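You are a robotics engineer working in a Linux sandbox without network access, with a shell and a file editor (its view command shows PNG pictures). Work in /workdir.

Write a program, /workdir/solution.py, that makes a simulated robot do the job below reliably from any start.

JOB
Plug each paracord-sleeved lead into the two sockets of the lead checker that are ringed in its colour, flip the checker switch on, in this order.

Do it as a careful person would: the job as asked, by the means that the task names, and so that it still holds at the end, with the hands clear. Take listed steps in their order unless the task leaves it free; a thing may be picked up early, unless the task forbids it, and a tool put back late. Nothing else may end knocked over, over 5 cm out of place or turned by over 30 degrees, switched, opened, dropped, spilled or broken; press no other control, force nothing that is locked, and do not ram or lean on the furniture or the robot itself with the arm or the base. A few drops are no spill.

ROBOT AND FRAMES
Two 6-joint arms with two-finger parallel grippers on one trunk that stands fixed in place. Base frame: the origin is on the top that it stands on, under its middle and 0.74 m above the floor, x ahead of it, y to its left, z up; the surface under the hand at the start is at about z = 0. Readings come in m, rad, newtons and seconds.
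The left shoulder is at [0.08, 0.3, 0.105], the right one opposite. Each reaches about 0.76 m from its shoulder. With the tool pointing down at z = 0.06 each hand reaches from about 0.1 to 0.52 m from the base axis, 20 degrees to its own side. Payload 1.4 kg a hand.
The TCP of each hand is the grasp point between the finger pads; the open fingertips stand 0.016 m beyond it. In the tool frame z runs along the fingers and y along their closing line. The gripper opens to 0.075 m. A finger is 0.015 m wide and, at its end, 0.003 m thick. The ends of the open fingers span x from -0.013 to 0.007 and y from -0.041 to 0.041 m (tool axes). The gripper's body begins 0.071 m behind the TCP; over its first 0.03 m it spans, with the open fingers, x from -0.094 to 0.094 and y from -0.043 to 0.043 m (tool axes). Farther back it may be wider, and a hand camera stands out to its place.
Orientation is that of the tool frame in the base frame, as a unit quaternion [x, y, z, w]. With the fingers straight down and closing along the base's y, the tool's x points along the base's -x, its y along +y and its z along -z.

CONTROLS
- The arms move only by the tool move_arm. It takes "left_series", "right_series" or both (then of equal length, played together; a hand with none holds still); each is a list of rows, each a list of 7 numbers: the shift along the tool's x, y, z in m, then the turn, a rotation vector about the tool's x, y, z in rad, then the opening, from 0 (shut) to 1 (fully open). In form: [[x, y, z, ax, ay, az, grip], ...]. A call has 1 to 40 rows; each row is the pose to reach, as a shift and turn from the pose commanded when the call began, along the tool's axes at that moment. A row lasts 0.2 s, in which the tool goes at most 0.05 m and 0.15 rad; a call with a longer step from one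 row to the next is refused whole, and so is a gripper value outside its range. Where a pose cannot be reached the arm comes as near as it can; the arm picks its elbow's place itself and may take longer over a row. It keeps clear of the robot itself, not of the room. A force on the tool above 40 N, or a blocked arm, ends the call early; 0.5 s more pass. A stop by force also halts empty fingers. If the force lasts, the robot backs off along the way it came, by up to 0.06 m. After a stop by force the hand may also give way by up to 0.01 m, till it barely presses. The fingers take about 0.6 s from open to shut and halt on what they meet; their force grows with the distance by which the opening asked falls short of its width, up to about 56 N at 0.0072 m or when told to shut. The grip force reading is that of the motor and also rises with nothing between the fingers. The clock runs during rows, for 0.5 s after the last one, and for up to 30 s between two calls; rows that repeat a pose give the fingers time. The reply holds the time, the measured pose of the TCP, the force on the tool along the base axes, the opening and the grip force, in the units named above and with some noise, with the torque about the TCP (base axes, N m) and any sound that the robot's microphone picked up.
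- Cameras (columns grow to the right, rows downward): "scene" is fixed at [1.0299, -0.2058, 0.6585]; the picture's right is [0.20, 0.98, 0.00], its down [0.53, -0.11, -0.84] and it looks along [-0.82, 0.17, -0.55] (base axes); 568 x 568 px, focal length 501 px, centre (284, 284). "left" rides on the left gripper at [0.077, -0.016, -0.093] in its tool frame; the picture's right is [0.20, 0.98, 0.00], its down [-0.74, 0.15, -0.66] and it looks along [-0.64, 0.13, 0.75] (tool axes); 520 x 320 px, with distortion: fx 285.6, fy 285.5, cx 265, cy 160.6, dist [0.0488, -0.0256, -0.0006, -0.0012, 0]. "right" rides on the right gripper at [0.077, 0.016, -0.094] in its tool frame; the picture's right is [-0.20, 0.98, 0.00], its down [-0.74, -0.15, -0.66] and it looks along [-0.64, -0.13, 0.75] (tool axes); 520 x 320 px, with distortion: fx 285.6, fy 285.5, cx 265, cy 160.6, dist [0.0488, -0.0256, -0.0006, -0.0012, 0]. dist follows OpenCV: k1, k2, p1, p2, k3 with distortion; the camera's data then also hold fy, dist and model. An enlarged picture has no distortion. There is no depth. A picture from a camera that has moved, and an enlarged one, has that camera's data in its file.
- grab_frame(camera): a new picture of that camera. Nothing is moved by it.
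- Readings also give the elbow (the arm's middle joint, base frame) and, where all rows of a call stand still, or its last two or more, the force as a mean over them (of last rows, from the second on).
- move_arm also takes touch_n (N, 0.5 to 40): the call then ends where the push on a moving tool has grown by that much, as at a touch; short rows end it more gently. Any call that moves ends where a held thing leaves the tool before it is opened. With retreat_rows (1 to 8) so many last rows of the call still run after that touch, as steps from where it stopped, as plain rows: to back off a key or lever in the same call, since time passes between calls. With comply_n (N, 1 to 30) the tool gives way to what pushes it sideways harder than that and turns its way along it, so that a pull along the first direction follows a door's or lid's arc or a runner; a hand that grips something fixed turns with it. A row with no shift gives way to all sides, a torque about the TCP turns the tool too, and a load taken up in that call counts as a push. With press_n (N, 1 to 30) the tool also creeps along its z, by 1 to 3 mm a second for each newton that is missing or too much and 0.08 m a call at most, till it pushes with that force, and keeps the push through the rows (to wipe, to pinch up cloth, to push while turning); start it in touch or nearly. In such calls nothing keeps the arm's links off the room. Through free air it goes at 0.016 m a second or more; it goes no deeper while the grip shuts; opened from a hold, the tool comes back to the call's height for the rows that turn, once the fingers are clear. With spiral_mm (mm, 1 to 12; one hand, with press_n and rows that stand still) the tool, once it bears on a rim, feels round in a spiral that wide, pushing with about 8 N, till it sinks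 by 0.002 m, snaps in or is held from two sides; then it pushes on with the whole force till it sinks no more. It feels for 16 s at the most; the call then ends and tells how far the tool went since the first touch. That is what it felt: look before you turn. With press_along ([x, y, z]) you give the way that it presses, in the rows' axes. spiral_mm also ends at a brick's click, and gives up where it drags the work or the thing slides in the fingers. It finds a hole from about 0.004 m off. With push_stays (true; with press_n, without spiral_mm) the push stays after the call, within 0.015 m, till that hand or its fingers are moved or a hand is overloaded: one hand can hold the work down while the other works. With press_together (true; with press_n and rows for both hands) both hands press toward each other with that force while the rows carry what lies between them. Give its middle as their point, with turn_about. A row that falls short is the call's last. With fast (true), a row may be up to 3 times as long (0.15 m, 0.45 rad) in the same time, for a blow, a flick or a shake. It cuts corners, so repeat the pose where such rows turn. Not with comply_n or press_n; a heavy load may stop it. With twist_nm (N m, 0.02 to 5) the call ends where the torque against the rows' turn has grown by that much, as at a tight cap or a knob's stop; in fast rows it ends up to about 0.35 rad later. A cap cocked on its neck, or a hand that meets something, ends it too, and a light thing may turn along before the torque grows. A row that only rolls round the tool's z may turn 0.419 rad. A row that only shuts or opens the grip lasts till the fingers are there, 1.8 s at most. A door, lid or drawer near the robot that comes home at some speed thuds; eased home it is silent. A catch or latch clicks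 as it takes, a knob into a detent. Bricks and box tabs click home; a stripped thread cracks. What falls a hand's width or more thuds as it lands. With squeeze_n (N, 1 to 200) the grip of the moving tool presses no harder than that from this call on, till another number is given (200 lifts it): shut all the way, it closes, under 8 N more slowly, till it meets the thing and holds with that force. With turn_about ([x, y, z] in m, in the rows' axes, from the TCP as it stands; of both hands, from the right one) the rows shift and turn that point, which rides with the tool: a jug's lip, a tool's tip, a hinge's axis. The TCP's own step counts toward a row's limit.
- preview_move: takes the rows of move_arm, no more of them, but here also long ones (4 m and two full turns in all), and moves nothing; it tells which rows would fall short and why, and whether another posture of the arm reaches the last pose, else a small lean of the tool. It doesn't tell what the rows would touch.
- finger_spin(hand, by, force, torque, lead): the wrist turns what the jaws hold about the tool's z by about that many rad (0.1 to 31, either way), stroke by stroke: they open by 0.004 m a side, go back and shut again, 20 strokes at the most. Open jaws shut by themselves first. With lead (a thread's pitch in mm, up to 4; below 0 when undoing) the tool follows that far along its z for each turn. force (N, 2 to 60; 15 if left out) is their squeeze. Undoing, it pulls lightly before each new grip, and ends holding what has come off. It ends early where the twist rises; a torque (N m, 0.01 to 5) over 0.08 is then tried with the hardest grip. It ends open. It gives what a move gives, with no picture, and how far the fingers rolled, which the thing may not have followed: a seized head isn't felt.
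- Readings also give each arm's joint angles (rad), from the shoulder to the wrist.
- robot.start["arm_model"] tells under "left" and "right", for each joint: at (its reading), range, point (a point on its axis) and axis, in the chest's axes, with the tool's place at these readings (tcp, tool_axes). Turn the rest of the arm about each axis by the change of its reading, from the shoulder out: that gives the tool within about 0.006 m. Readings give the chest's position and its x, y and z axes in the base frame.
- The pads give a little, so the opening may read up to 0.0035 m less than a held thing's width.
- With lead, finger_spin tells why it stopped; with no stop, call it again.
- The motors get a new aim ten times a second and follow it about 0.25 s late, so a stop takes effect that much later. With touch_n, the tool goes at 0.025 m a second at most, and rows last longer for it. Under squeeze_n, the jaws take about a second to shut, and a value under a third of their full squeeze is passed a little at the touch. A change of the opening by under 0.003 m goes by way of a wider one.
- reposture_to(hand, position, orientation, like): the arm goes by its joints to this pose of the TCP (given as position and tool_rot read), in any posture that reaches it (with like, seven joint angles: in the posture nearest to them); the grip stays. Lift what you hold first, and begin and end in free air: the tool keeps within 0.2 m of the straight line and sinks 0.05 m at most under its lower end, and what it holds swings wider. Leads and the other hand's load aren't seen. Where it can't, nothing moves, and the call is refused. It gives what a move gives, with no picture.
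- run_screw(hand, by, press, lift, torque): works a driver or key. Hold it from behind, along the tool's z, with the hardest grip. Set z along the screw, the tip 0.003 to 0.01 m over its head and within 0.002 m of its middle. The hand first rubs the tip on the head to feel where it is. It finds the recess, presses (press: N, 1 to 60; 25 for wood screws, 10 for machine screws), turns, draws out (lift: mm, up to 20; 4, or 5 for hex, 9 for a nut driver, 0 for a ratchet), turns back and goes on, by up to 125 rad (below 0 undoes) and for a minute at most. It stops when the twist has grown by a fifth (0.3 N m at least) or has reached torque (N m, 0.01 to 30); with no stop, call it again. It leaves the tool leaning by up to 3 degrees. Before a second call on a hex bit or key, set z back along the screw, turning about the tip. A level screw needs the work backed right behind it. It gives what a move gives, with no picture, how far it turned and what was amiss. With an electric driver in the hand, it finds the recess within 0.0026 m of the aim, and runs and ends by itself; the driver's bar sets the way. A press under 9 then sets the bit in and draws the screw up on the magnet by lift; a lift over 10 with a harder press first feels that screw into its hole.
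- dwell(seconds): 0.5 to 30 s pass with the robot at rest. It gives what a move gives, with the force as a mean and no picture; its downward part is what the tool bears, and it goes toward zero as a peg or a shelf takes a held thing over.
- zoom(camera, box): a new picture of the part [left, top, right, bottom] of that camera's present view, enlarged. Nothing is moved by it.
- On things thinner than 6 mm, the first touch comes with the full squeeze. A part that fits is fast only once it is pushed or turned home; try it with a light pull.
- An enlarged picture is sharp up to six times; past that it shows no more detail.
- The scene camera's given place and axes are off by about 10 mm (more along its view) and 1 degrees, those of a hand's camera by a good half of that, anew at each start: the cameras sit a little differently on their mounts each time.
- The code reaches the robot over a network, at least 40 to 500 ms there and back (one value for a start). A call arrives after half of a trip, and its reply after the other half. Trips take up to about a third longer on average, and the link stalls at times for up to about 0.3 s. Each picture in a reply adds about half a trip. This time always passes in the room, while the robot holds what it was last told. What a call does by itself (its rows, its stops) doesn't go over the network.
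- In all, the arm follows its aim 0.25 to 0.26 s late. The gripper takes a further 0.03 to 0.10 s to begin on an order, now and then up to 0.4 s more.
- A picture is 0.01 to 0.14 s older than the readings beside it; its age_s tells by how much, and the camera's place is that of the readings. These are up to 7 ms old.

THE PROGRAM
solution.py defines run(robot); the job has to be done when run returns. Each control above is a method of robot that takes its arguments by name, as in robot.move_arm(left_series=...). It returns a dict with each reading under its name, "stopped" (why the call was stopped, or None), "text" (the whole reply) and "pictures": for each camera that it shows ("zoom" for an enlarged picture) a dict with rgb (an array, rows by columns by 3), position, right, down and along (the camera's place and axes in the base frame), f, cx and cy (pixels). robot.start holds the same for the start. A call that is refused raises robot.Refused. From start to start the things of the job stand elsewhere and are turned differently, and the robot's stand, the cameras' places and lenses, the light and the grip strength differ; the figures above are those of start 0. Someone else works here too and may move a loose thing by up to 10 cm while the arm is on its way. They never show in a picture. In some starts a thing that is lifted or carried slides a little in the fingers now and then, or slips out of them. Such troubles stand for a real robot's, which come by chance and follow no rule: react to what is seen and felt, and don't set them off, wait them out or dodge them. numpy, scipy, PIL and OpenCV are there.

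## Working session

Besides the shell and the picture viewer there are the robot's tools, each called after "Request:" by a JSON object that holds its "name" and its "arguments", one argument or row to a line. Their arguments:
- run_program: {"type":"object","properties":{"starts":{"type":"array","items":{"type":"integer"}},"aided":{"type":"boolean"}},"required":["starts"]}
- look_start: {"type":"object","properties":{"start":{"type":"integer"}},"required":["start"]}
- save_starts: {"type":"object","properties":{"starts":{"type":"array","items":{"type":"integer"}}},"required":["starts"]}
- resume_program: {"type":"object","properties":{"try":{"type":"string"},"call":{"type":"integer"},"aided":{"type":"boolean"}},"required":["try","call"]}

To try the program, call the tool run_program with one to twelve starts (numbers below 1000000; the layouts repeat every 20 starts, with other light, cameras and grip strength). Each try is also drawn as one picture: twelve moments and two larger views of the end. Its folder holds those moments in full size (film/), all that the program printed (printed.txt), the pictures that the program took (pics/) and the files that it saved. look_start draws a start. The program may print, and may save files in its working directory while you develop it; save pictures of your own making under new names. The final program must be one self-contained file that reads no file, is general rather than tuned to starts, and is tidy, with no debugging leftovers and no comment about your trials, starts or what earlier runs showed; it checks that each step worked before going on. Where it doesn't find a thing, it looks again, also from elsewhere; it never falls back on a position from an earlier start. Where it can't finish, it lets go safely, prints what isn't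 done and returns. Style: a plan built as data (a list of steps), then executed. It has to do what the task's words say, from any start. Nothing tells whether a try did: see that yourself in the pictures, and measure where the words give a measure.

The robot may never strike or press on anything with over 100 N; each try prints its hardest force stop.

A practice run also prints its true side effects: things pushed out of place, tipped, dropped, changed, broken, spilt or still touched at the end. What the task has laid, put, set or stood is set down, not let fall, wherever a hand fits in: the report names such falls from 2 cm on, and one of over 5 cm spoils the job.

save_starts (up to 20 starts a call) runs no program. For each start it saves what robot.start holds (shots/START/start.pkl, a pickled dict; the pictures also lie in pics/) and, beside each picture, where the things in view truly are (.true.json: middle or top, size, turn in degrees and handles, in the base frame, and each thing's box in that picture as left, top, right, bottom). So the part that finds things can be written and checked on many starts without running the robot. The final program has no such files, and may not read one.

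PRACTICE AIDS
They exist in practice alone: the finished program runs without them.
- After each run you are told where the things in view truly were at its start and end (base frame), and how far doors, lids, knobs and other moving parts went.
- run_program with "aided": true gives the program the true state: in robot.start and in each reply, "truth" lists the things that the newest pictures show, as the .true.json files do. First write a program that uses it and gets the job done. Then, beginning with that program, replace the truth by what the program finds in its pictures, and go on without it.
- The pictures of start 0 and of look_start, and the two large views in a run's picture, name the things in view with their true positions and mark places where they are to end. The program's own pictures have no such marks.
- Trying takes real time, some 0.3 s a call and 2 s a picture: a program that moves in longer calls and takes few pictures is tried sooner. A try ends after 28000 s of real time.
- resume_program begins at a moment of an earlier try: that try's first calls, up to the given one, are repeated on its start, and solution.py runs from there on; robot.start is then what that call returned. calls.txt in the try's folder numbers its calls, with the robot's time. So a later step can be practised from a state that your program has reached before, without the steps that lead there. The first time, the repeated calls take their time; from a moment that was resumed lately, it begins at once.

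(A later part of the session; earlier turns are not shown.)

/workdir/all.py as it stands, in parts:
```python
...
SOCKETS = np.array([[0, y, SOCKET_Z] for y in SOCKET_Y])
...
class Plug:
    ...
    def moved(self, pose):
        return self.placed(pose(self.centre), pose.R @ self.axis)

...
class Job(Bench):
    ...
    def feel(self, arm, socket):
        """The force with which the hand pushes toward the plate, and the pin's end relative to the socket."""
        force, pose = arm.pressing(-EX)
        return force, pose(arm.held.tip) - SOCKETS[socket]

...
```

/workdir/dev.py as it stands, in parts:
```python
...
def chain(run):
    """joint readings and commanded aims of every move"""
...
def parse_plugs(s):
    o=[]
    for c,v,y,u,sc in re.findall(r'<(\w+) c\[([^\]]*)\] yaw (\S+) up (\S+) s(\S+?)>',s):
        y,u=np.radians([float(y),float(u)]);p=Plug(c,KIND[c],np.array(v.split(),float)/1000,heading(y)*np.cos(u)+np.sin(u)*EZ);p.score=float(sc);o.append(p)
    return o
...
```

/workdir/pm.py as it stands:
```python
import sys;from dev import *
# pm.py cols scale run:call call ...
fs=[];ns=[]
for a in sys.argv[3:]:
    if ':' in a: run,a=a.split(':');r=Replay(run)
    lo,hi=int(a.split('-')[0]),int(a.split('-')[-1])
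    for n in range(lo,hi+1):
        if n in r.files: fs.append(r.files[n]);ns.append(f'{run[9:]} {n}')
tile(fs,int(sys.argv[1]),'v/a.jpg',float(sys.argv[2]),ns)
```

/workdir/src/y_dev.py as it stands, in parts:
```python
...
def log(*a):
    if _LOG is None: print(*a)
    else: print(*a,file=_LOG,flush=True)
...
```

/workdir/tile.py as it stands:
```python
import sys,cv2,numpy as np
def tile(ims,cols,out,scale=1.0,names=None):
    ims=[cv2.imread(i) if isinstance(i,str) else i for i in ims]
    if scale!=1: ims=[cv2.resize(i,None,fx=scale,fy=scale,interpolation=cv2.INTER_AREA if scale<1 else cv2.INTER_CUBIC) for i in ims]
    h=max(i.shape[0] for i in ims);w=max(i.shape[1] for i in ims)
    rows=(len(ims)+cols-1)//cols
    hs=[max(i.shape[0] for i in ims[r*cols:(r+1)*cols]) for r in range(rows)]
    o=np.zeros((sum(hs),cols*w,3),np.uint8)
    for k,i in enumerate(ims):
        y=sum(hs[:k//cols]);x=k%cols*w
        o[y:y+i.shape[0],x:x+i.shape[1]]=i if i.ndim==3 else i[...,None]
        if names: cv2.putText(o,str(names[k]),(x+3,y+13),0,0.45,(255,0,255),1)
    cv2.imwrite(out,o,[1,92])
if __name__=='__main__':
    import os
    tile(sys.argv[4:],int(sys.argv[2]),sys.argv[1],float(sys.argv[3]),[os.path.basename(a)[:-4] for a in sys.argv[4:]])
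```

View /workdir/v/a.jpg

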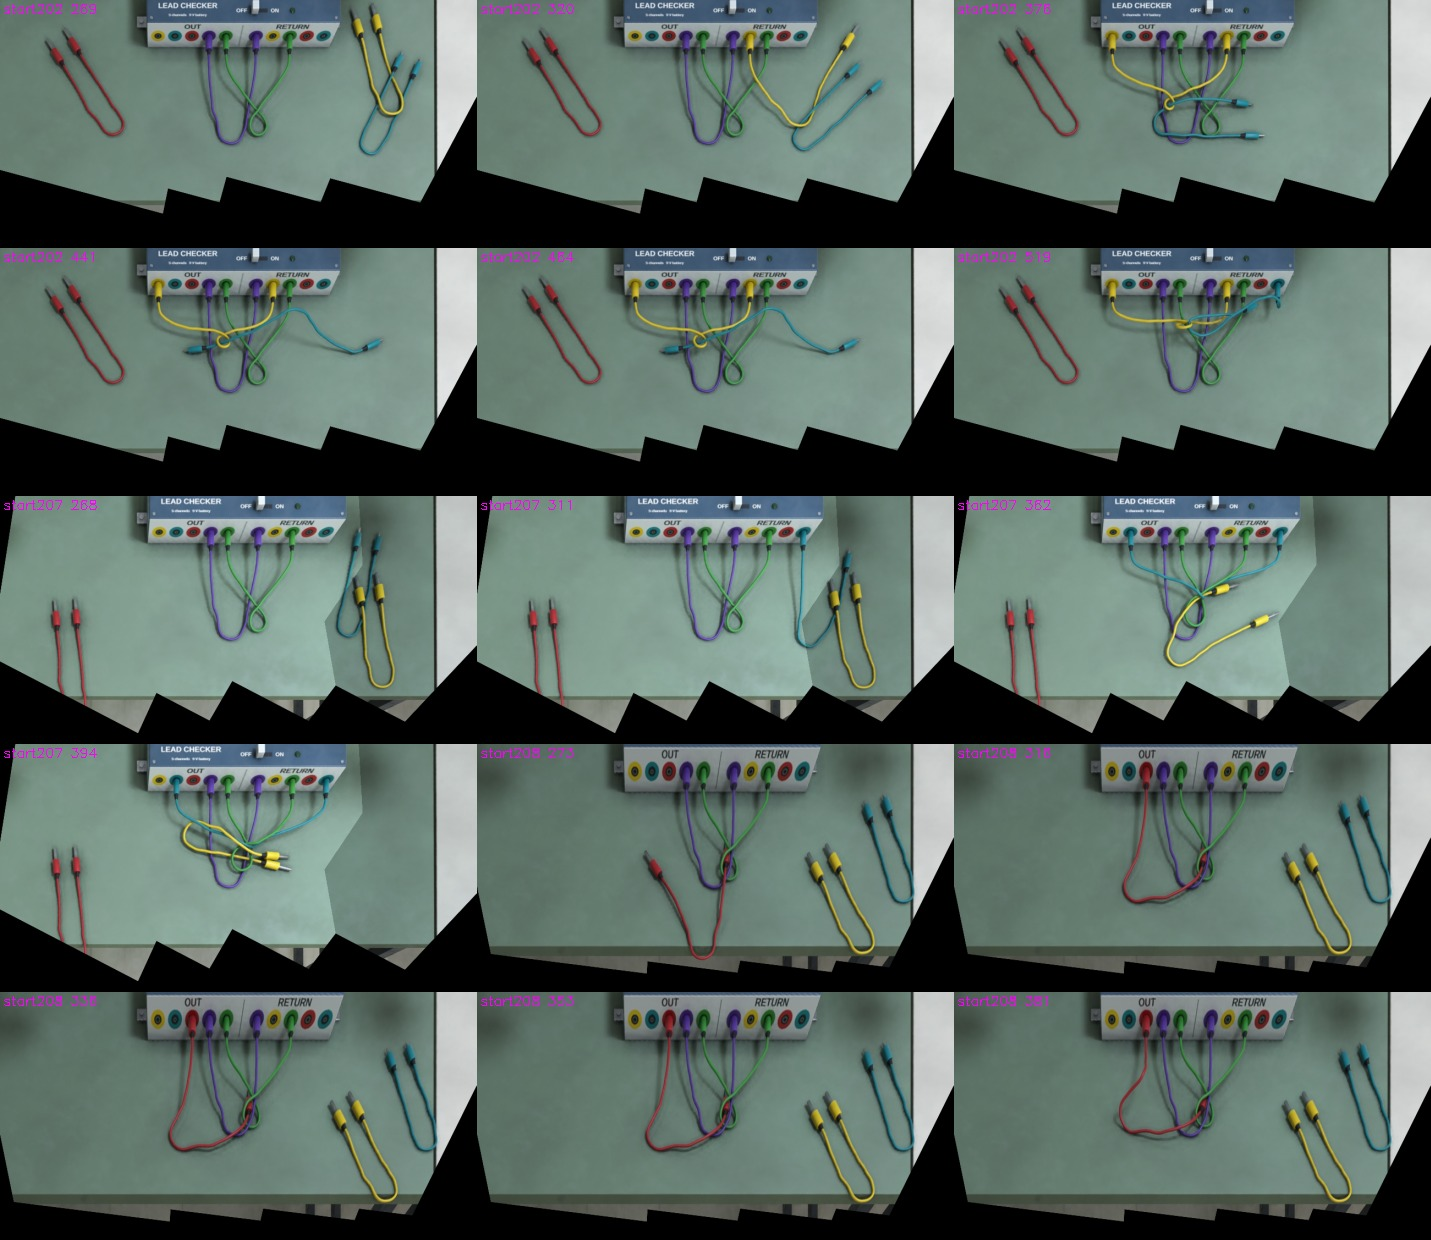

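```bash
cd /workdir && cat > fe.sh <<'E'
grep -h " feel" runs/$1/log.txt | awk -F- -v a=$2 -v b=$3 '$1>a && $1<b' | sed 's/-[0-9]* t[0-9]* feel(., .) ->//; s/  */ /g' | uniq| tr '\n' ' '; echo
E
sh fe.sh 014_start202 396 422; sh fe.sh 014_start211 240 290;  sh fe.sh 014_start216 540 560; python3 lg.py 014_start211 222 290;python3 lg.py 014_start216 520 560; cat > t55.py <<'E'
from dev import *
held=parse_plugs('<teal c[0.7 0.2 12.5] yaw 0 up 12.7 s0.71>')[0]
for a in chain('014_start202'):
    if 397<=a.i<=409:
        p=held.moved(a.pose);print(a.i,a.side[0],'tip',((p.tip-SOCKETS[9])*1000).round(1),'ax',p.axis.round(3),'F',a.force.round(1),'q',a.q.round(2),'w',round(a.width*1000,1))
E
python3 t55.py; python3 pm.py 2 1.4 014_start202:382 386 396 476; ls runs/014_start202/film
```

```text
402 (5.32, [ 2.1 -2. -4. ]) 404 (4.87, [-1.2 0.9 -1.4]) 406 (5.19, [ 0.9 0.5 -0.2]) 408 (5.22, [ 1.8 -0.2 1.6]) 410 (4.89, [-2. -0.2 -1.2]) 412 (5.39, [ 2. -3. 0.9]) 414 (5.64, [ 1.4 0.5 -0.6]) 416 (5.33, [2.2 1.6 3.4]) 418 (5.41, [1.8 2.5 0.4]) 420 (4.94, [-0.6 0.3 -1. ]) 
251 (4.46, [-2. -0.4 0.1]) 252 (5.65, [-2.5 0. -0.8]) 254 (4, [-2.9 0.5 1. ]) 255 (5.02, [-3.5 1. 0.7]) 257 (4.55, [-1.8 0.4 -2.6]) 259 (4.4, [-2.2 -1.9 0.2]) 260 (5.32, [-2.4 -1.6 -0.3]) 262 (4.21, [-2.7 1.4 1. ]) 263 (4.63, [-3.8 1.3 1.6]) 265 (4.52, [-2. 2.3 -1.5]) 267 (3.36, [-6.2 0.4 2.8]) 268 (2.76, [-8.8 -0.3 2.7]) 269 (2.84, [-9. -0.1 2.7]) 270 (4.39, [-9.2 0.5 2.9]) 271 (6.3, [-9.6 0.9 2.5]) 272 (8.31, [-10. 0.8 2.2]) 273 (10.3, [-10.1 0.9 2.2]) 274 (12.1, [-11.2 1.3 2.2]) 275 (13.8, [-14.5 1.5 2. ]) 276 (-0.353, [-15.5 1. 2.4]) 277 (-3.39, [-14.1 0.1 2. ]) 
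544 (4.49, [-2.2 -0.6 -0.8]) 545 (5.48, [-2.9 -0.8 -1.3]) 547 (4.47, [-2.1 1.6 0.8]) 548 (5.6, [-2.9 1. -0.7]) 550 (4.4, [-2.4 -1.2 -0.3]) 551 (5.65, [-3. -1.6 -1. ]) 553 (4.53, [-2. -0.2 1.4]) 554 (5.17, [-3.2 -0.6 1.3]) 556 (4.11, [-2.3 1.5 -2.1]) 557 (5.11, [-2.9 1.6 -2.3]) 
014_start211: |225 survey() occ [] seated 3 knob 22.0
225 t373  (R, <green c[153 -204.6 6] y-115.0 u-0.8 s0.92>, (0, 0, 0, 0.008), 7) |227 see ([149.1 -207.8 6] y-112.8 u0.0 s0.92>) |229 see ([148.5 -207.2 7.8] y-112.9 u2.4 s0.92>) g (0, 0, 0, 0.002)) |233 h [1.4 0.3 11.8] y0.1 u-2.1 s0.81> w 10.9 |245 h [1.3 0.2 12] y0.1 u-2.2 s0.69> w 10.9 x7 |290 survey() occ [] seated 4 knob 22.0
290 t471  (L, <yellow c[-5.8 250.4 7.4] y167.4 u0.3 s0.89>, (0, 0, 0, 0.002), 6)
014_start216: |521 h [1.4 -0.1 12] y0.1 u-0.3 s0.81> w 10.4 |538 h [1.3 -0 12.2] y0.1 u-0.4 s0.78> w 10.4 !558 insert: a pose is out of reach; |558 laying_pose(L) -> P[141.2 240 19.2]
397 l tip [49.6 -4.3 52.1] ax [-1.    0.01 -0.08] F [ 3.5 -1.8  0. ] q [-0.12  0.55 -0.3  -0.07 -0.12  0.09] w 10.6
398 l tip [15.4 -3.5 54.9] ax [-1.    0.   -0.02] F [ 0.8 -2.1  0. ] q [-0.12  0.46 -0.16 -0.07 -0.12  0.11] w 10.6
399 l tip [ 7.  -2.5 27.2] ax [-1.   -0.   -0.01] F [ 1.  -1.4  0.2] q [-0.12  0.46 -0.03 -0.18 -0.12  0.11] w 10.6
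400 l tip [ 7.5 -2.7  1.2] ax [-1.    0.   -0.01] F [-1.8 -0.6 -0.1] q [-0.13  0.48  0.04 -0.28 -0.12  0.11] w 10.6
401 l tip [ 8.  -2.9  0.1] ax [-1.  0.  0.] F [ 2.  -1.2  0.3] q [-0.13  0.49  0.03 -0.27 -0.12  0.11] w 10.6
402 l tip [-1.4 -1.7 -2.5] ax [-1.   -0.   -0.02] F [ 6.2 -0.5  1.6] q [-0.12  0.44  0.11 -0.32 -0.12  0.11] w 10.6
403 l tip [ 8.7 -1.2 -0.2] ax [-1.   -0.   -0.01] F [-0.5 -1.7 -0.5] q [-0.12  0.49  0.04 -0.28 -0.12  0.11] w 10.6
404 l tip [-4.3  1.1  0. ] ax [-1.    0.   -0.01] F [ 4.9 -2.1 -2.6] q [-0.12  0.44  0.11 -0.3  -0.11  0.11] w 10.6
405 l tip [8.5 0.6 2.8] ax [-1.   -0.   -0.01] F [-0.7 -2.  -0.3] q [-0.12  0.48  0.03 -0.27 -0.11  0.11] w 10.6
406 l tip [-2.4  0.7  1.3] ax [-1.    0.   -0.02] F [ 6.9 -1.5 -1.5] q [-0.12  0.43  0.11 -0.3  -0.11  0.11] w 10.6
407 l tip [ 8.7 -0.   4.4] ax [-1.   -0.   -0.01] F [-1.4 -1.2 -0.2] q [-0.12  0.48  0.03 -0.26 -0.11  0.11] w 10.6
408 l tip [-1.6  0.   3.1] ax [-1.    0.   -0.02] F [ 7.1 -1.4  1.1] q [-0.12  0.43  0.1  -0.3  -0.11  0.11] w 10.6
409 l tip [ 7.5 -0.3  5. ] ax [-1.    0.   -0.01] F [-1.5 -0.8  0.1] q [-0.12  0.47  0.03 -0.26 -0.11  0.11] w 10.6
00_0s.png
01_35s.png
02_89s.png
03_115s.png
04_172s.png
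05_215s.png
06_301s.png
07_373s.png
08_514s.png
09_637s.png
10_826s.png
11_878s.png
```

View /workdir/v/a.jpg

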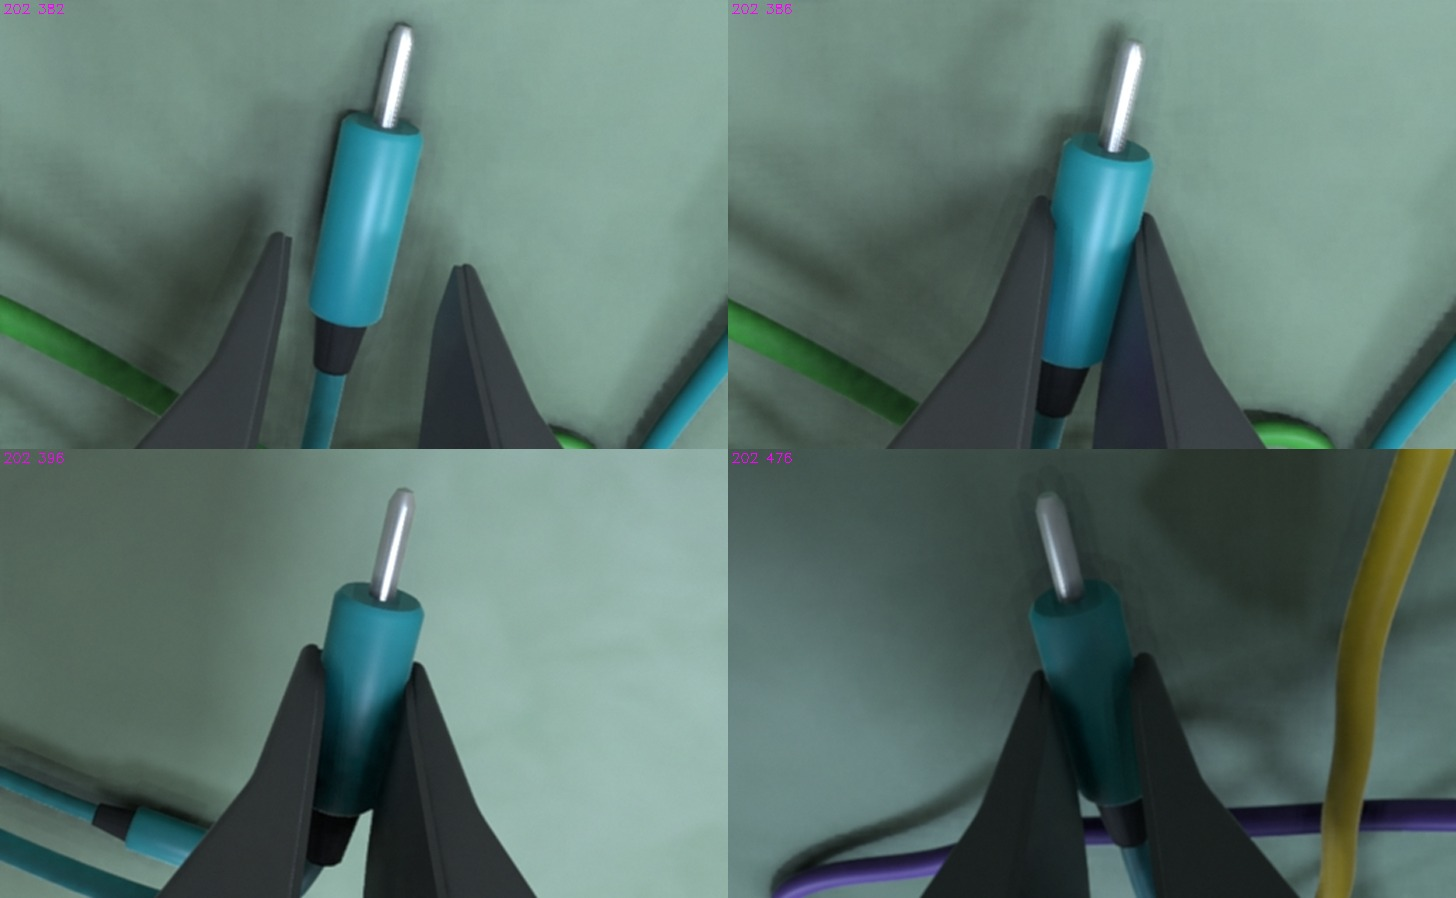

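```bash
cd /workdir; ls; wc -l src/*; cat mk.sh; ls runs | tail -30
```

```text
all.py
cal.pkl
dev.py
e1.py
e2.py
e3.py
e4.py
e5.py
ed.py
fe.sh
lg.py
lin.pkl
mk.sh
mont.py
old
pics
pm.py
pv.py
reg.pkl
runs
shots
solution.py
src
start0
t1.py
t10.py
t11.py
t12.py
t13.py
t14.py
t15.py
t16.py
t17.py
t18.py
t19.py
t2.py
t20.py
t21.py
t22.py
t23.py
t24.py
t3.py
t30.py
t31.py
t32.py
t33.py
t34.py
t35.py
t36.py
t37.py
t38.py
t39.py
t4.py
t40.py
t41.py
t42.py
t43.py
t44.py
t5.py
t50.py
t51.py
t52.py
t53.py
t54.py
t55.py
t6.py
t7.py
t8.py
t9.py
tile.py
top.py
undef.py
v
   185 src/a_base.py
   506 src/b_vision.py
   378 src/c_arm.py
   282 src/d_job.py
   471 src/e_handle.py
    54 src/f_plan.py
    87 src/y_dev.py
     6 src/z_exp1.py
    37 src/z_exp2.py
    38 src/z_exp3.py
    11 src/z_exp4.py
  2055 total
#!/bin/bash
cd /workdir; cat src/[a-w]_*.py > solution.py
if [ -n "$1" ]; then cat src/y_dev.py src/z_$1.py >> solution.py; fi
python3 -c "import ast;ast.parse(open('solution.py').read())"; date
012_start17
012_start18
012_start19
012_start22
012_start33
012_start9
013_start120
013_start141
013_start163
013_start187
013_start25
013_start29
013_start30
013_start32
013_start34
013_start35
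013_start42
013_start62
014_start163
014_start200
014_start202
014_start203
014_start206
014_start207
014_start208
014_start211
014_start216
014_start218
014_start223
014_start228
```

```bash
cd /workdir; cat src/a_base.py src/c_arm.py
```

```text
"""Plugs five leads into the lead checker and switches the checker on."""
import collections
import contextlib
import functools
import itertools
import math
import re

import cv2
import numpy as np
from scipy import ndimage
from scipy.optimize import least_squares
from scipy.spatial.transform import Rotation

SIDES = ("left", "right")
EX, EY, EZ = np.eye(3)
TOOL_DOWN = np.diag([-1.0, 1.0, -1.0])


# ---------------------------------------------------------------- geometry
# These functions take one vector, angle or pose, or a stack of them.

def length(v):
    return np.linalg.norm(v, axis=-1)


def unit(v):
    v = np.asarray(v, float)
    return v / length(v)[..., None]


def scaled(amounts, vector):
    return np.asarray(amounts, float)[..., None] * vector


def rot(vector):
    return Rotation.from_rotvec(vector).as_matrix()


def rotvec(matrix):
    return Rotation.from_matrix(matrix).as_rotvec()


def rotated(matrix, vector):
    return (matrix @ np.asarray(vector, float)[..., None])[..., 0]


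def heading(angle):
    return scaled(np.cos(angle), EX) + scaled(np.sin(angle), EY)


def bearing(vector):
    return np.arctan2(vector[..., 1], vector[..., 0])


def grid(*axes):
    """Every combination of the values, as one flat array for each axis."""
    return [axis.ravel() for axis in np.meshgrid(*axes, indexing="ij")]


def segment_gaps(points, start, end):
    way = end - start
    share = np.sum((points - start) * way, axis=-1) / (np.sum(way * way, axis=-1) + 1e-12)
    return length(points - start - scaled(np.clip(share, 0, 1), way))


def box_gaps(points, low, high):
    return length(points - np.clip(points, low, high))


def attitude(yaw=0.0, roll=0.0, pitch=0.0):
    """Fingers down with the camera toward -x, then pitched, rolled and yawed."""
    return rot(scaled(yaw, EZ)) @ rot(scaled(roll, EX)) @ rot(scaled(pitch, EY)) @ TOOL_DOWN


class Pose:
    """A rigid placement: rotation matrix R and position p."""

    def __init__(self, R, p):
        self.R, self.p = np.asarray(R, float), np.asarray(p, float)
        if self.R.ndim != self.p.ndim + 1:
            stack = self.R.shape[:-2] or self.p.shape[:-1]
            self.R, self.p = self.R + np.zeros(stack + (3, 3)), self.p + np.zeros(stack + (3,))

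    def __getitem__(self, index):
        return Pose(self.R[index], self.p[index])

    def __matmul__(self, other):
        return Pose(self.R @ other.R, rotated(self.R, other.p) + self.p)

    def __call__(self, points):
        turned = np.asarray(points, float) @ self.R.swapaxes(-1, -2)
        return turned + (self.p[..., None, :] if np.ndim(points) > 1 else self.p)

    def inverse(self):
        back = self.R.swapaxes(-1, -2)
        return Pose(back, -rotated(back, self.p))

    def shifted(self, by):
        return Pose(self.R, self.p + by)

    def turned(self, vector, about):
        turn = rot(vector)
        return Pose(turn @ self.R, about + rotated(turn, self.p - about))

    def nudged(self, six):
        """This pose shifted and turned a little along its own axes."""
        return self @ Pose(rot(six[3:]), six[:3])


class Kinematics:
    """One arm. Angles: base yaw, three pitches, side tilt, roll."""

    def __init__(self, model, chest):
        used = [i for i, axis in enumerate(model["axis"]) if np.any(axis)]
        self.used = used
        self.zero = np.array([0, 0, 1, 1, 1, 0]) * math.pi / 2
        place, points, axes = Pose(np.eye(3), chest), [], []
        for i, zero in zip(used, self.zero):
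            point, axis = np.array(model["point"][i]), unit(model["axis"][i])
            points.append(place(point))
            axes.append(place.R @ axis)
            turn = rot(axis * (zero - model["at"][i]))
            place = place @ Pose(turn, point - turn @ point)
        self.points, self.tcp = np.array(points), place(model["tcp"])
        self.axes = np.array([EZ, EY, EY, EY, EX, EZ])
        self.signs = np.sign(np.sum(self.axes * axes, axis=1))
        ends = (np.array(model["range"])[used] - self.zero[:, None]) * self.signs[:, None]
        self.low, self.high = ends.min(axis=1), ends.max(axis=1)
        self.base = self.points[0] * [1, 1, 0]
        self.wrist = np.array([*self.points[5, :2], self.points[4, 2]])

    def angles(self, reading):
        return (np.array(reading)[self.used] - self.zero) * self.signs

    def links(self, q):
        out = []
        for point, axis, angle in zip(self.points, self.axes, np.transpose(q)):
            turn = rot(scaled(angle, axis))
            joint = Pose(turn, point - turn @ point)
            out.append(out[-1] @ joint if out else joint)
        return out

    def forward(self, q):
        return self.links(q)[-1] @ Pose(TOOL_DOWN, self.tcp)

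    def solve(self, pose):
        """Joint angles for a tool pose; beyond the arm's length, those of the stretched arm."""
        hand = pose.R @ TOOL_DOWN
        wrist = pose.p + hand @ (self.wrist - self.tcp) - self.base
        yaw = bearing(wrist)
        local = rot(scaled(-yaw, EZ)) @ hand
        tilt = -np.arcsin(np.clip(local[..., 1, 2], -1, 1))
        pitch = np.arctan2(local[..., 0, 2], local[..., 2, 2])
        roll = np.arctan2(local[..., 1, 0], local[..., 1, 1])
        shoulder, elbow, knuckle = self.points[1:4] - self.base
        drop = knuckle[2] - self.wrist[2]
        out = length(wrist[..., :2]) + drop * np.sin(pitch) - shoulder[0]
        up = wrist[..., 2] + drop * np.cos(pitch) - shoulder[2]
        upper, fore = length(elbow - shoulder), length(knuckle - elbow)
        cosine = np.clip((out ** 2 + up ** 2 - upper ** 2 - fore ** 2) / (2 * upper * fore), -1, 1)
        bend = np.arccos(cosine)
        first = np.arctan2(out, up) - np.arctan2(fore * np.sin(bend), upper + fore * cosine)
        second = bend - math.atan2(*(knuckle - elbow)[::2])
        return np.stack([yaw, first, second, pitch - first - second, tilt, roll], axis=-1)

    def jacobian(self, q):
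        links = self.links(q)
        axes = np.array([link.R @ axis for link, axis in zip(links, self.axes)])
        levers = links[-1](self.tcp) - [link(point) for link, point in zip(links, self.points)]
        return np.hstack([np.cross(axes, levers), axes]).T

    def margin(self, q):
        """How far, in rad, the nearest joint is from its end, or the elbow from nearly stretched."""
        return np.minimum(np.minimum(q - self.low, self.high - q).min(axis=-1), q[..., 2] + 1.1)

    def weight_torques(self, q):
        """Rough torques of the arm's own weight about its joints."""
        links, p = self.links(q), self.points
        middles = [p[0], (p[1] + p[2]) / 2, (p[2] + p[3]) / 2, p[4], p[5], p[5] - [0.01, 0, 0.05]]
        middles = np.array([link(middle) for link, middle in zip(links, middles)])
        weights = np.array([0, 13.7, 9.8, 4.4, 3.9, 6.9])
        levers = [np.tensordot(weights[j:], middles[j:] - links[j](p[j]), 1) for j in range(6)]
        return np.stack([np.sum(np.cross(EZ, lever) * (link.R @ axis), axis=-1)
                         for lever, link, axis in zip(levers, links, self.axes)], axis=-1)


# ---------------------------------------------------------------- an arm

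FULL_OPENING = 0.075
FINGER_END = 0.016
FINGER_HALF = 0.007
FINGER_CORNER = np.array([0.0065, 0.0012, 0.0158])      # y counts from the pad outward
SNAG_FORCE = 9
STIFFNESS = np.array([300, 300, 300, 13, 12, 12])       # of the joints, N m per rad

# How an arm departs from its readings: usual value and spread of each term.
ERROR_TERMS = np.array(
    [(0, .03), (0, .03), (0, .003), (0, .006), (-.02, .007), (0, .03)]              # its stand
    + [(0, 1e-6), (.01, .012), (0, .008), (0, .04), (0, .035), (0, .035)]           # joint zeros
    + [(0, .005)] * 3 + [(0, .005)] * 3                                             # camera mount
    + [(.0006, .0004), (.0006, .0004), (.009, .004), (.008, .006)]                  # give per N m
    + [(.0018, .0005), (.002, .003)]                                                # play
    + [(0, .002), (0, .002)])                                                       # wrist offset


class Setback(Exception):
    """A step did not work out this time."""


def hand_balls(opening):
    """The hand as balls (x, y, z, radius) in the tool frame: two wedge fingers, body and camera."""
    balls = []
    for rise in (0.0017, 0.006, 0.011, 0.018, 0.026, 0.036, 0.048, 0.062):
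        radius = 0.0015 + 0.118 * rise
        front, rear = FINGER_HALF - radius, -FINGER_HALF - 1.2 * rise + 1.5 * radius
        for x in np.linspace(front, rear, 2 + int((front - rear) / (0.004 + 2 * radius))):
            balls += [(x, way * (opening / 2 + radius), FINGER_END - rise, radius) for way in (-1, 1)]
    balls += [(x, y, -0.08, 0.02) for x in (-0.012, -0.043, -0.076) for y in (-0.028, 0, 0.028)]
    return np.array(balls + [(-0.044, 0, -0.12, 0.04), (0.04, 0, -0.11, 0.018)])


class Arm:
    """Moves one arm in the world frame, and learns from its camera where it truly is."""

    def __init__(self, robot, side):
        start = robot.start
        self.robot, self.side = robot, side
        self.kin = Kinematics(start["arm_model"][side], start["chest position"])
        self.lens = Lens.of(start["pictures"][side])
        self.gain = white_balance(start["pictures"][side])
        self.origin = Pose(np.eye(3), np.zeros(3))
        self.errors = np.zeros(len(ERROR_TERMS))
        self.sightings, self.corners = [], None
        self.q = self.kin.angles(start[f"{side}_joint angles"])
        self.play = np.zeros(6)
        self.read(start)
        self.mount = self.reading.inverse() @ self.lens.pose
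        self.aim, self.opening = self.q, self.width
        self.held, self.sounds = None, set()

    # -- where it is

    def read(self, reply):
        self.joints = list(reply[f"{self.side}_joint angles"])
        q = self.kin.angles(self.joints)
        self.reading = Pose(self.kin.forward(q).R, reply[f"{self.side}_position"])
        finer = self.kin.solve(self.reading)
        q = finer if np.abs(finer - q).max() < 0.02 else q
        self.play = np.clip(self.play + (q - self.q) / 0.002, -1, 1)
        self.q = q
        self.width = reply[f"{self.side}_gripper_width"]
        self.force = self.origin.R @ reply.get(f"{self.side}_mean force", reply[f"{self.side}_ft_force"])

    def stand(self, errors):
        turn, base = rot(errors[3:6]), self.kin.points[0]
        return self.origin @ Pose(turn, errors[:3] + base - turn @ base)

    @staticmethod
    def bend(errors, torques, play):
        """True joint angles less the readings."""
        bend = errors[6:12] + torques * [0, *errors[18:22], 0] - play * np.array([errors[22], 4e-4, 2e-4, 2e-4, 4e-4, 4e-4])
        bend[..., 4] += errors[23] * np.tanh(torques[..., 4] / 0.05)
        return bend

    @staticmethod
    def skew(errors, q):
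        return errors[24] * heading(q[..., 0]) + errors[25] * heading(q[..., 0] + math.pi / 2)

    def tool_at(self, errors, q, torques, play):
        true = self.kin.forward(q + self.bend(errors, torques, play))
        return self.stand(errors) @ true.shifted(self.skew(errors, q))

    def pose_of(self, q, play=0):
        return self.tool_at(self.errors, q, self.kin.weight_torques(q), play)

    @property
    def pose(self):
        return self.pose_of(self.q, self.play)

    @property
    def camera(self):
        """The camera's pose in the tool frame."""
        return self.mount.nudged(self.errors[12:18])

    @property
    def base(self):
        return self.stand(self.errors)(self.kin.base)

    def angles_for(self, pose, rounds=2):
        """The joint readings at which the tool truly has this pose."""
        pose = self.stand(self.errors).inverse() @ pose
        q = self.kin.solve(pose) - self.errors[6:12]
        for _ in range(rounds):
            true = self.kin.solve(pose.shifted(-self.skew(self.errors, q)))
            q = true - self.bend(self.errors, self.kin.weight_torques(q), 0)
        return q

    def balls(self, q, opening):
        """Middles and radii of balls that make up the hand, wrist and forearm in this posture."""
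        hand = np.vstack([hand_balls(opening), [*(1.08 * self.camera.p), 0.02]])
        stand, p = self.stand(self.errors), self.kin.points
        links = self.kin.links(q + self.errors[6:12])
        forearm = (stand @ links[2])(p[3] - scaled(np.linspace(0, 0.22, 5), EX))
        wrist = (stand @ links[3])([p[4] + 0.03 * EX, self.kin.wrist])
        middles = np.concatenate([self.pose_of(q)(hand[:, :3]), forearm, wrist], axis=-2)
        return middles, np.concatenate([hand[:, 3], np.full(7, 0.045)])

    def ease(self, q):
        """How far a posture is from the joints' ends (rad) and the hand from its own arm (in 0.1 m)."""
        links = self.kin.links(q)
        tool = links[-1] @ Pose(TOOL_DOWN, self.kin.tcp)
        parts = np.array([tool(1.1 * self.mount.p), tool(-0.06 * EZ), tool.p])
        shoulder, elbow = links[1](self.kin.points[1]), links[1](self.kin.points[2])
        room = np.minimum(segment_gaps(parts, self.kin.base, shoulder) - 0.065, segment_gaps(parts, shoulder, elbow) - 0.055)
        return np.minimum(self.kin.margin(q), 10 * room.min(axis=0))

    def leaned(self, pose, spare=0.04):
        """The pose with the fingers leaning outward by as much as is needed to reach it."""
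        hinge = unit(np.cross(pose.p - self.base, EZ))
        for _ in range(14):
            q = self.angles_for(pose, rounds=1)
            lack = np.maximum(q[..., 3] - self.kin.high[3], -1.1 - q[..., 2]) + spare
            if lack.max() < 0.003:
                break
            pose = pose.turned(scaled(np.clip(0.45 * lack, 0, 0.12), hinge), pose.p)
        return pose

    # -- what it sees

    def look(self, point=None, radius=None):
        """A picture from the hand, enlarged to this radius round a point if one is given."""
        return photograph(self.robot, self.side, self.lens.at(self.pose @ self.camera), self.gain, point, radius)

    def look_at_fingers(self, point, radius):
        """A picture whose camera is placed in the tool frame."""
        return photograph(self.robot, self.side, self.lens.at(self.camera), self.gain, point, radius)

    def viewpoints(self, eyes, targets, random):
        """Postures with the camera at some of the eyes and the target in the free part of its picture."""
        above, between = random.uniform([[-0.55, -0.38, 1], [-0.1, -0.3, 1]], [[0.55, -0.28, 1], [0.1, 0.2, 1]],
                                        (len(eyes), 2, 3)).swapaxes(0, 1)
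        rays = unit(np.where(random.random((len(eyes), 1)) < 0.5, above, between))
        sights = unit(targets - eyes)
        hinges = np.cross(rays, sights)
        swing = rot(scaled(np.arctan2(length(hinges), np.sum(rays * sights, axis=1)), unit(hinges)))
        spin = rot(scaled(random.uniform(0, 2 * math.pi, len(eyes)), sights))
        poses = Pose(spin @ swing, eyes) @ self.camera.inverse()
        q = self.angles_for(poses, rounds=0)
        q = q[self.kin.margin(q) > 0.06]
        return q[self.ease(q) > 0.06] if len(q) else q

    def remember(self, view, marks, noise):
        """Keeps what marks (good to noise pixels each) tell about the camera's present pose."""
        errors = marks.errors(view)
        slopes = np.array([marks.errors(view.at(view.pose.nudged(step))) - errors for step in 1e-6 * np.eye(6)])
        basis, slopes = np.linalg.qr(np.vstack([slopes.T / 1e-6 / noise, np.zeros((6, 6))]))
        wobble = slopes * np.repeat([0.0003, 0.0008], 3)
        whiten = np.linalg.inv(np.linalg.cholesky(np.eye(6) + wobble @ wobble.T))
        back = view.pose.inverse()
        self.sightings.append((self.q, self.play, back.R, back.p, whiten @ slopes, whiten @ basis[:-6].T @ errors / noise))

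    def calibrate(self):
        """Fits the error terms to all sightings so far."""
        usual, spread = ERROR_TERMS.T
        q, play, turns, places, slopes, offsets = map(np.array, zip(*self.sightings))
        torques = self.kin.weight_torques(q)

        def cost(x, limit):
            errors = usual + x * spread
            camera = self.mount.nudged(errors[12:18])
            off = Pose(turns, places) @ self.tool_at(errors, q, torques, play) @ camera
            misfit = rotated(slopes, np.hstack([off.p, rotvec(off.R)])) + offsets
            parts = [x, limit * soften(misfit.ravel() / limit)]
            if self.corners is not None:
                lens, points, pixels = self.corners
                parts.append((lens.at(camera).project(points) - pixels).ravel() / 0.7)
            return np.concatenate(parts)

        def gradient(x, limit):
            return (np.array([cost(x + step, limit) for step in 0.02 * np.eye(len(x))]) - cost(x, limit)).T / 0.02

        x = (self.errors - usual) / spread
        for limit in (100, 2.5) if len(self.sightings) < 6 else (2.5,):
            x = least_squares(cost, x, gradient, args=(limit,), ftol=1e-3, max_nfev=12).x
        self.errors = usual + x * spread

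    # -- how it moves

    @property
    def grip(self):
        return float(np.clip(self.opening / FULL_OPENING, 0, 1))

    def command(self, rows):
        try:
            reply = self.robot.move_arm(**{f"{self.side}_series": [[*row, self.grip] for row in rows]})
        except self.robot.Refused as refusal:
            raise Setback(f"a move was refused ({refusal})") from refusal
        self.read(reply)
        self.sounds.update(re.findall("[a-z]+", str(reply.get("heard", ""))))
        trouble = reply["stopped"] or next((key for key in reply if "out of reach" in key), None)
        if trouble:
            self.aim = self.q
            raise Setback(f"the {self.side} arm stopped early ({trouble})")

    def send(self, angles):
        """Goes through these joint readings, a row each."""
        for first in range(0, len(angles), 40):
            part = angles[first:first + 40]
            steps = self.kin.forward(self.aim).inverse() @ self.kin.forward(part)
            self.command(np.hstack([steps.p, rotvec(steps.R)]).tolist())
            self.aim = part[-1]

    def anchor(self):
        """Commands the present aim outright: rows count from the commanded pose, which drifts over many calls."""
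        pose = self.kin.forward(self.aim)
        with contextlib.suppress(self.robot.Refused):
            self.read(self.robot.reposture_to(hand=self.side, position=pose.p.tolist(), like=self.joints,
                                              orientation=Rotation.from_matrix(pose.R).as_quat().tolist()))

    def set_opening(self, opening):
        self.opening = opening
        self.command([[0] * 6] * 4)

    def check_grip(self):
        held = self.held
        if self.width < 2 * held.radius - 0.004:
            self.held = None
            raise Setback(f"the {held.colour} plug is not between the fingers")

    def holds_cleanly(self):
        """Whether the fingers are on the held plug's barrel and on nothing else."""
        held = self.held
        return self.width < 2 * held.radius + 0.0002 and held.score > 0.3 and held.centre[2] < FINGER_END

    def track(self, goals, start=None):
        """Joint readings along straight lines through the goals, leaning where the wrist must."""
        angles = [(self.q if start is None else start)[None]]
        for goal in goals:
            first, last = angles[-1][-1], self.angles_for(goal)
            if self.kin.margin(last) < -0.02:
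                raise Setback("a pose is out of reach")
            here = self.pose_of(first)
            count = int(max(length(goal.p - here.p) / 0.01, np.abs(last - first).max() / 0.08)) + 2
            shares = np.arange(1, count) / count
            if np.abs(last - first).max() > 0.5:
                turns = self.pose_of(first + scaled(shares, last - first)).R
            else:
                turns = rot(scaled(shares, rotvec(goal.R @ here.R.T))) @ here.R
            between = self.leaned(Pose(turns, here.p + scaled(shares, goal.p - here.p)), spare=0.005)
            angles.append(np.clip(np.vstack([self.angles_for(between), last]), self.kin.low, self.kin.high))
        return np.concatenate(angles)

    def paced(self, angles, stride):
        """Resamples a joint path into rows of at most stride metres, easing in and out."""
        angles = np.vstack([self.aim, angles])
        poses = self.kin.forward(angles)
        steps = poses[:-1].inverse() @ poses[1:]
        efforts = np.max([length(steps.p) / stride, length(rotvec(steps.R)) / 0.12,
                          np.abs(np.diff(angles, axis=0)).max(axis=1) / 0.16], axis=0)
        marks = np.concatenate([[0], np.cumsum(efforts + 1e-6)])
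        rows = np.cumsum([0.5] + [1] * int(marks[-1]) + [0.5])
        return np.array([np.interp(rows / rows[-1] * marks[-1], marks, joint) for joint in angles.T]).T

    def follow(self, angles, stride):
        rows = self.paced(angles, stride)
        self.send(np.vstack([rows, rows[-1]]))

    def glide(self, *goals, stride=0.03):
        self.follow(self.track(goals), stride)

    def haul(self, *goals):
        """Moves in short stages, and goes back a little where the load snags."""
        rows = np.vstack([self.aim, self.paced(self.track(goals), 0.02)])
        for done in range(1, len(rows), 2):
            self.send(rows[done:done + 2])
            if self.held is not None:
                self.check_grip()
            if length(self.force) > SNAG_FORCE:
                self.send(rows[max(done - 3, 0):done + 1][::-1])
                raise Setback(f"the {self.side} hand's load snagged")

    # -- how it pushes

    def strains(self, q, force):
        """How far the motors, and the links beyond them, give when the tool exerts a force."""
        torques = force @ self.stand(self.errors).R @ self.kin.jacobian(q + self.errors[6:12])[:3]
        return torques / STIFFNESS, torques * [0, *self.errors[18:22], 0]

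    def braced(self, pose, force):
        """The aim with which the tool has this pose while it exerts this force."""
        q = self.angles_for(pose)
        return q + sum(self.strains(q, force))

    def press(self, pose, force, through=()):
        """Aims so that the tool keeps the pose against this force, slowly by way of other poses if given."""
        aim = np.clip(self.braced(pose, force), self.kin.low + 0.003, self.kin.high - 0.003)
        if through:
            self.follow(np.vstack([self.track(through), aim]), 0.004)
        else:
            self.follow(aim[None], 0.012)

    def pressing(self, way):
        """The force that the tool exerts this way, judged by how far the joints trail, and its pose under it."""
        motors, links = self.strains(self.q, way)
        force = (self.aim - self.q) @ motors / (motors @ motors)
        return force, self.pose_of(self.q - force * links, self.play)


def photograph(robot, camera, lens, gain, point=None, radius=None):
    """An undistorted picture from a camera at lens, of all that it sees or of a point's surroundings."""
    half, middle = lens.size / 2, lens.size / 2
    if point is not None:
        share = radius * lens.f / max(lens.depth(point), 0.02) / half.min()
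        half = half * np.clip(share, 1 / 6, 1)
        middle = np.clip(lens.project(point) + 0.5, half, lens.size - half)
    box = [int(round(edge)) for edge in (*(middle - half), *(middle + half))]
    view = View(robot.zoom(camera=camera, box=box)["pictures"]["zoom"], gain)
    view.pose = lens.pose
    return view


def finger_corners(width):
    return np.array([FINGER_CORNER * [1, way, 1] + way * width / 2 * EY for way in (-1, 1)])


def find_finger_corners(views, lens, points):
    """The fingers' front corners in pictures that differ only in their background."""
    light = np.percentile([view.value / np.percentile(view.value, 70) for view in views], 70, axis=0)
    light = cv2.resize(light, None, fx=3, fy=3, interpolation=cv2.INTER_CUBIC)
    dark = cv2.morphologyEx((light < 0.62).astype(np.uint8), cv2.MORPH_OPEN, np.ones((5, 5)))
    _, labels, stats, _ = cv2.connectedComponentsWithStats(dark)
    large = stats[:, cv2.CC_STAT_AREA] > 0.005 * dark.size
    pixels = (np.argwhere(large[labels] & (dark > 0))[:, ::-1] - 1) / 3
    corners = []
    for point in points:
        expected = lens.project(point)
        way = unit(expected - lens.project(point - [0.005, 0, 0.01]))
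        near = pixels[length(pixels - expected) < 0.025 * lens.f / lens.depth(point)]
        if len(near) < 50:
            return None
        ahead = near @ way
        corners.append(near[ahead > ahead.max() - 2].mean(axis=0) + way)
    shifts = np.array(corners) - lens.project(points)
    return np.array(corners) if length(shifts[0] - shifts[1]) < 0.16 * length(corners[0] - corners[1]) else None


def plug_in_hand(view, guess, width):
    """Where a plug sits between the fingers, which hide a part of it; it may have slid since the guess."""
    def shown(points):
        sights = view.pose.p - points
        behind = FINGER_HALF + 0.001 - points[:, 0]
        leaving = points[:, 1] + sights[:, 1] * behind / sights[:, 0]
        return (behind < 0) | (np.maximum(np.abs(points[:, 1]), np.abs(leaving)) < width / 2 - 0.0005)

    def fit(shift, doubt):
        return fit_plug(view, guess.nudged(np.array([shift, 0, 0, 0, 0])), doubt, shown=shown)

    stayed = fit(0, [0.002, 0.0005, 0.0003, 0.003, 0.006])
    if stayed.score > 0.55:
        return stayed
    slid = max((fit(shift, [0.003, 0.0005, 0.001, 0.003, 0.1]) for shift in (-0.007, 0, 0.007)), key=lambda plug: plug.score)
    return slid if slid.score > stayed.score + 0.15 else stayed
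```

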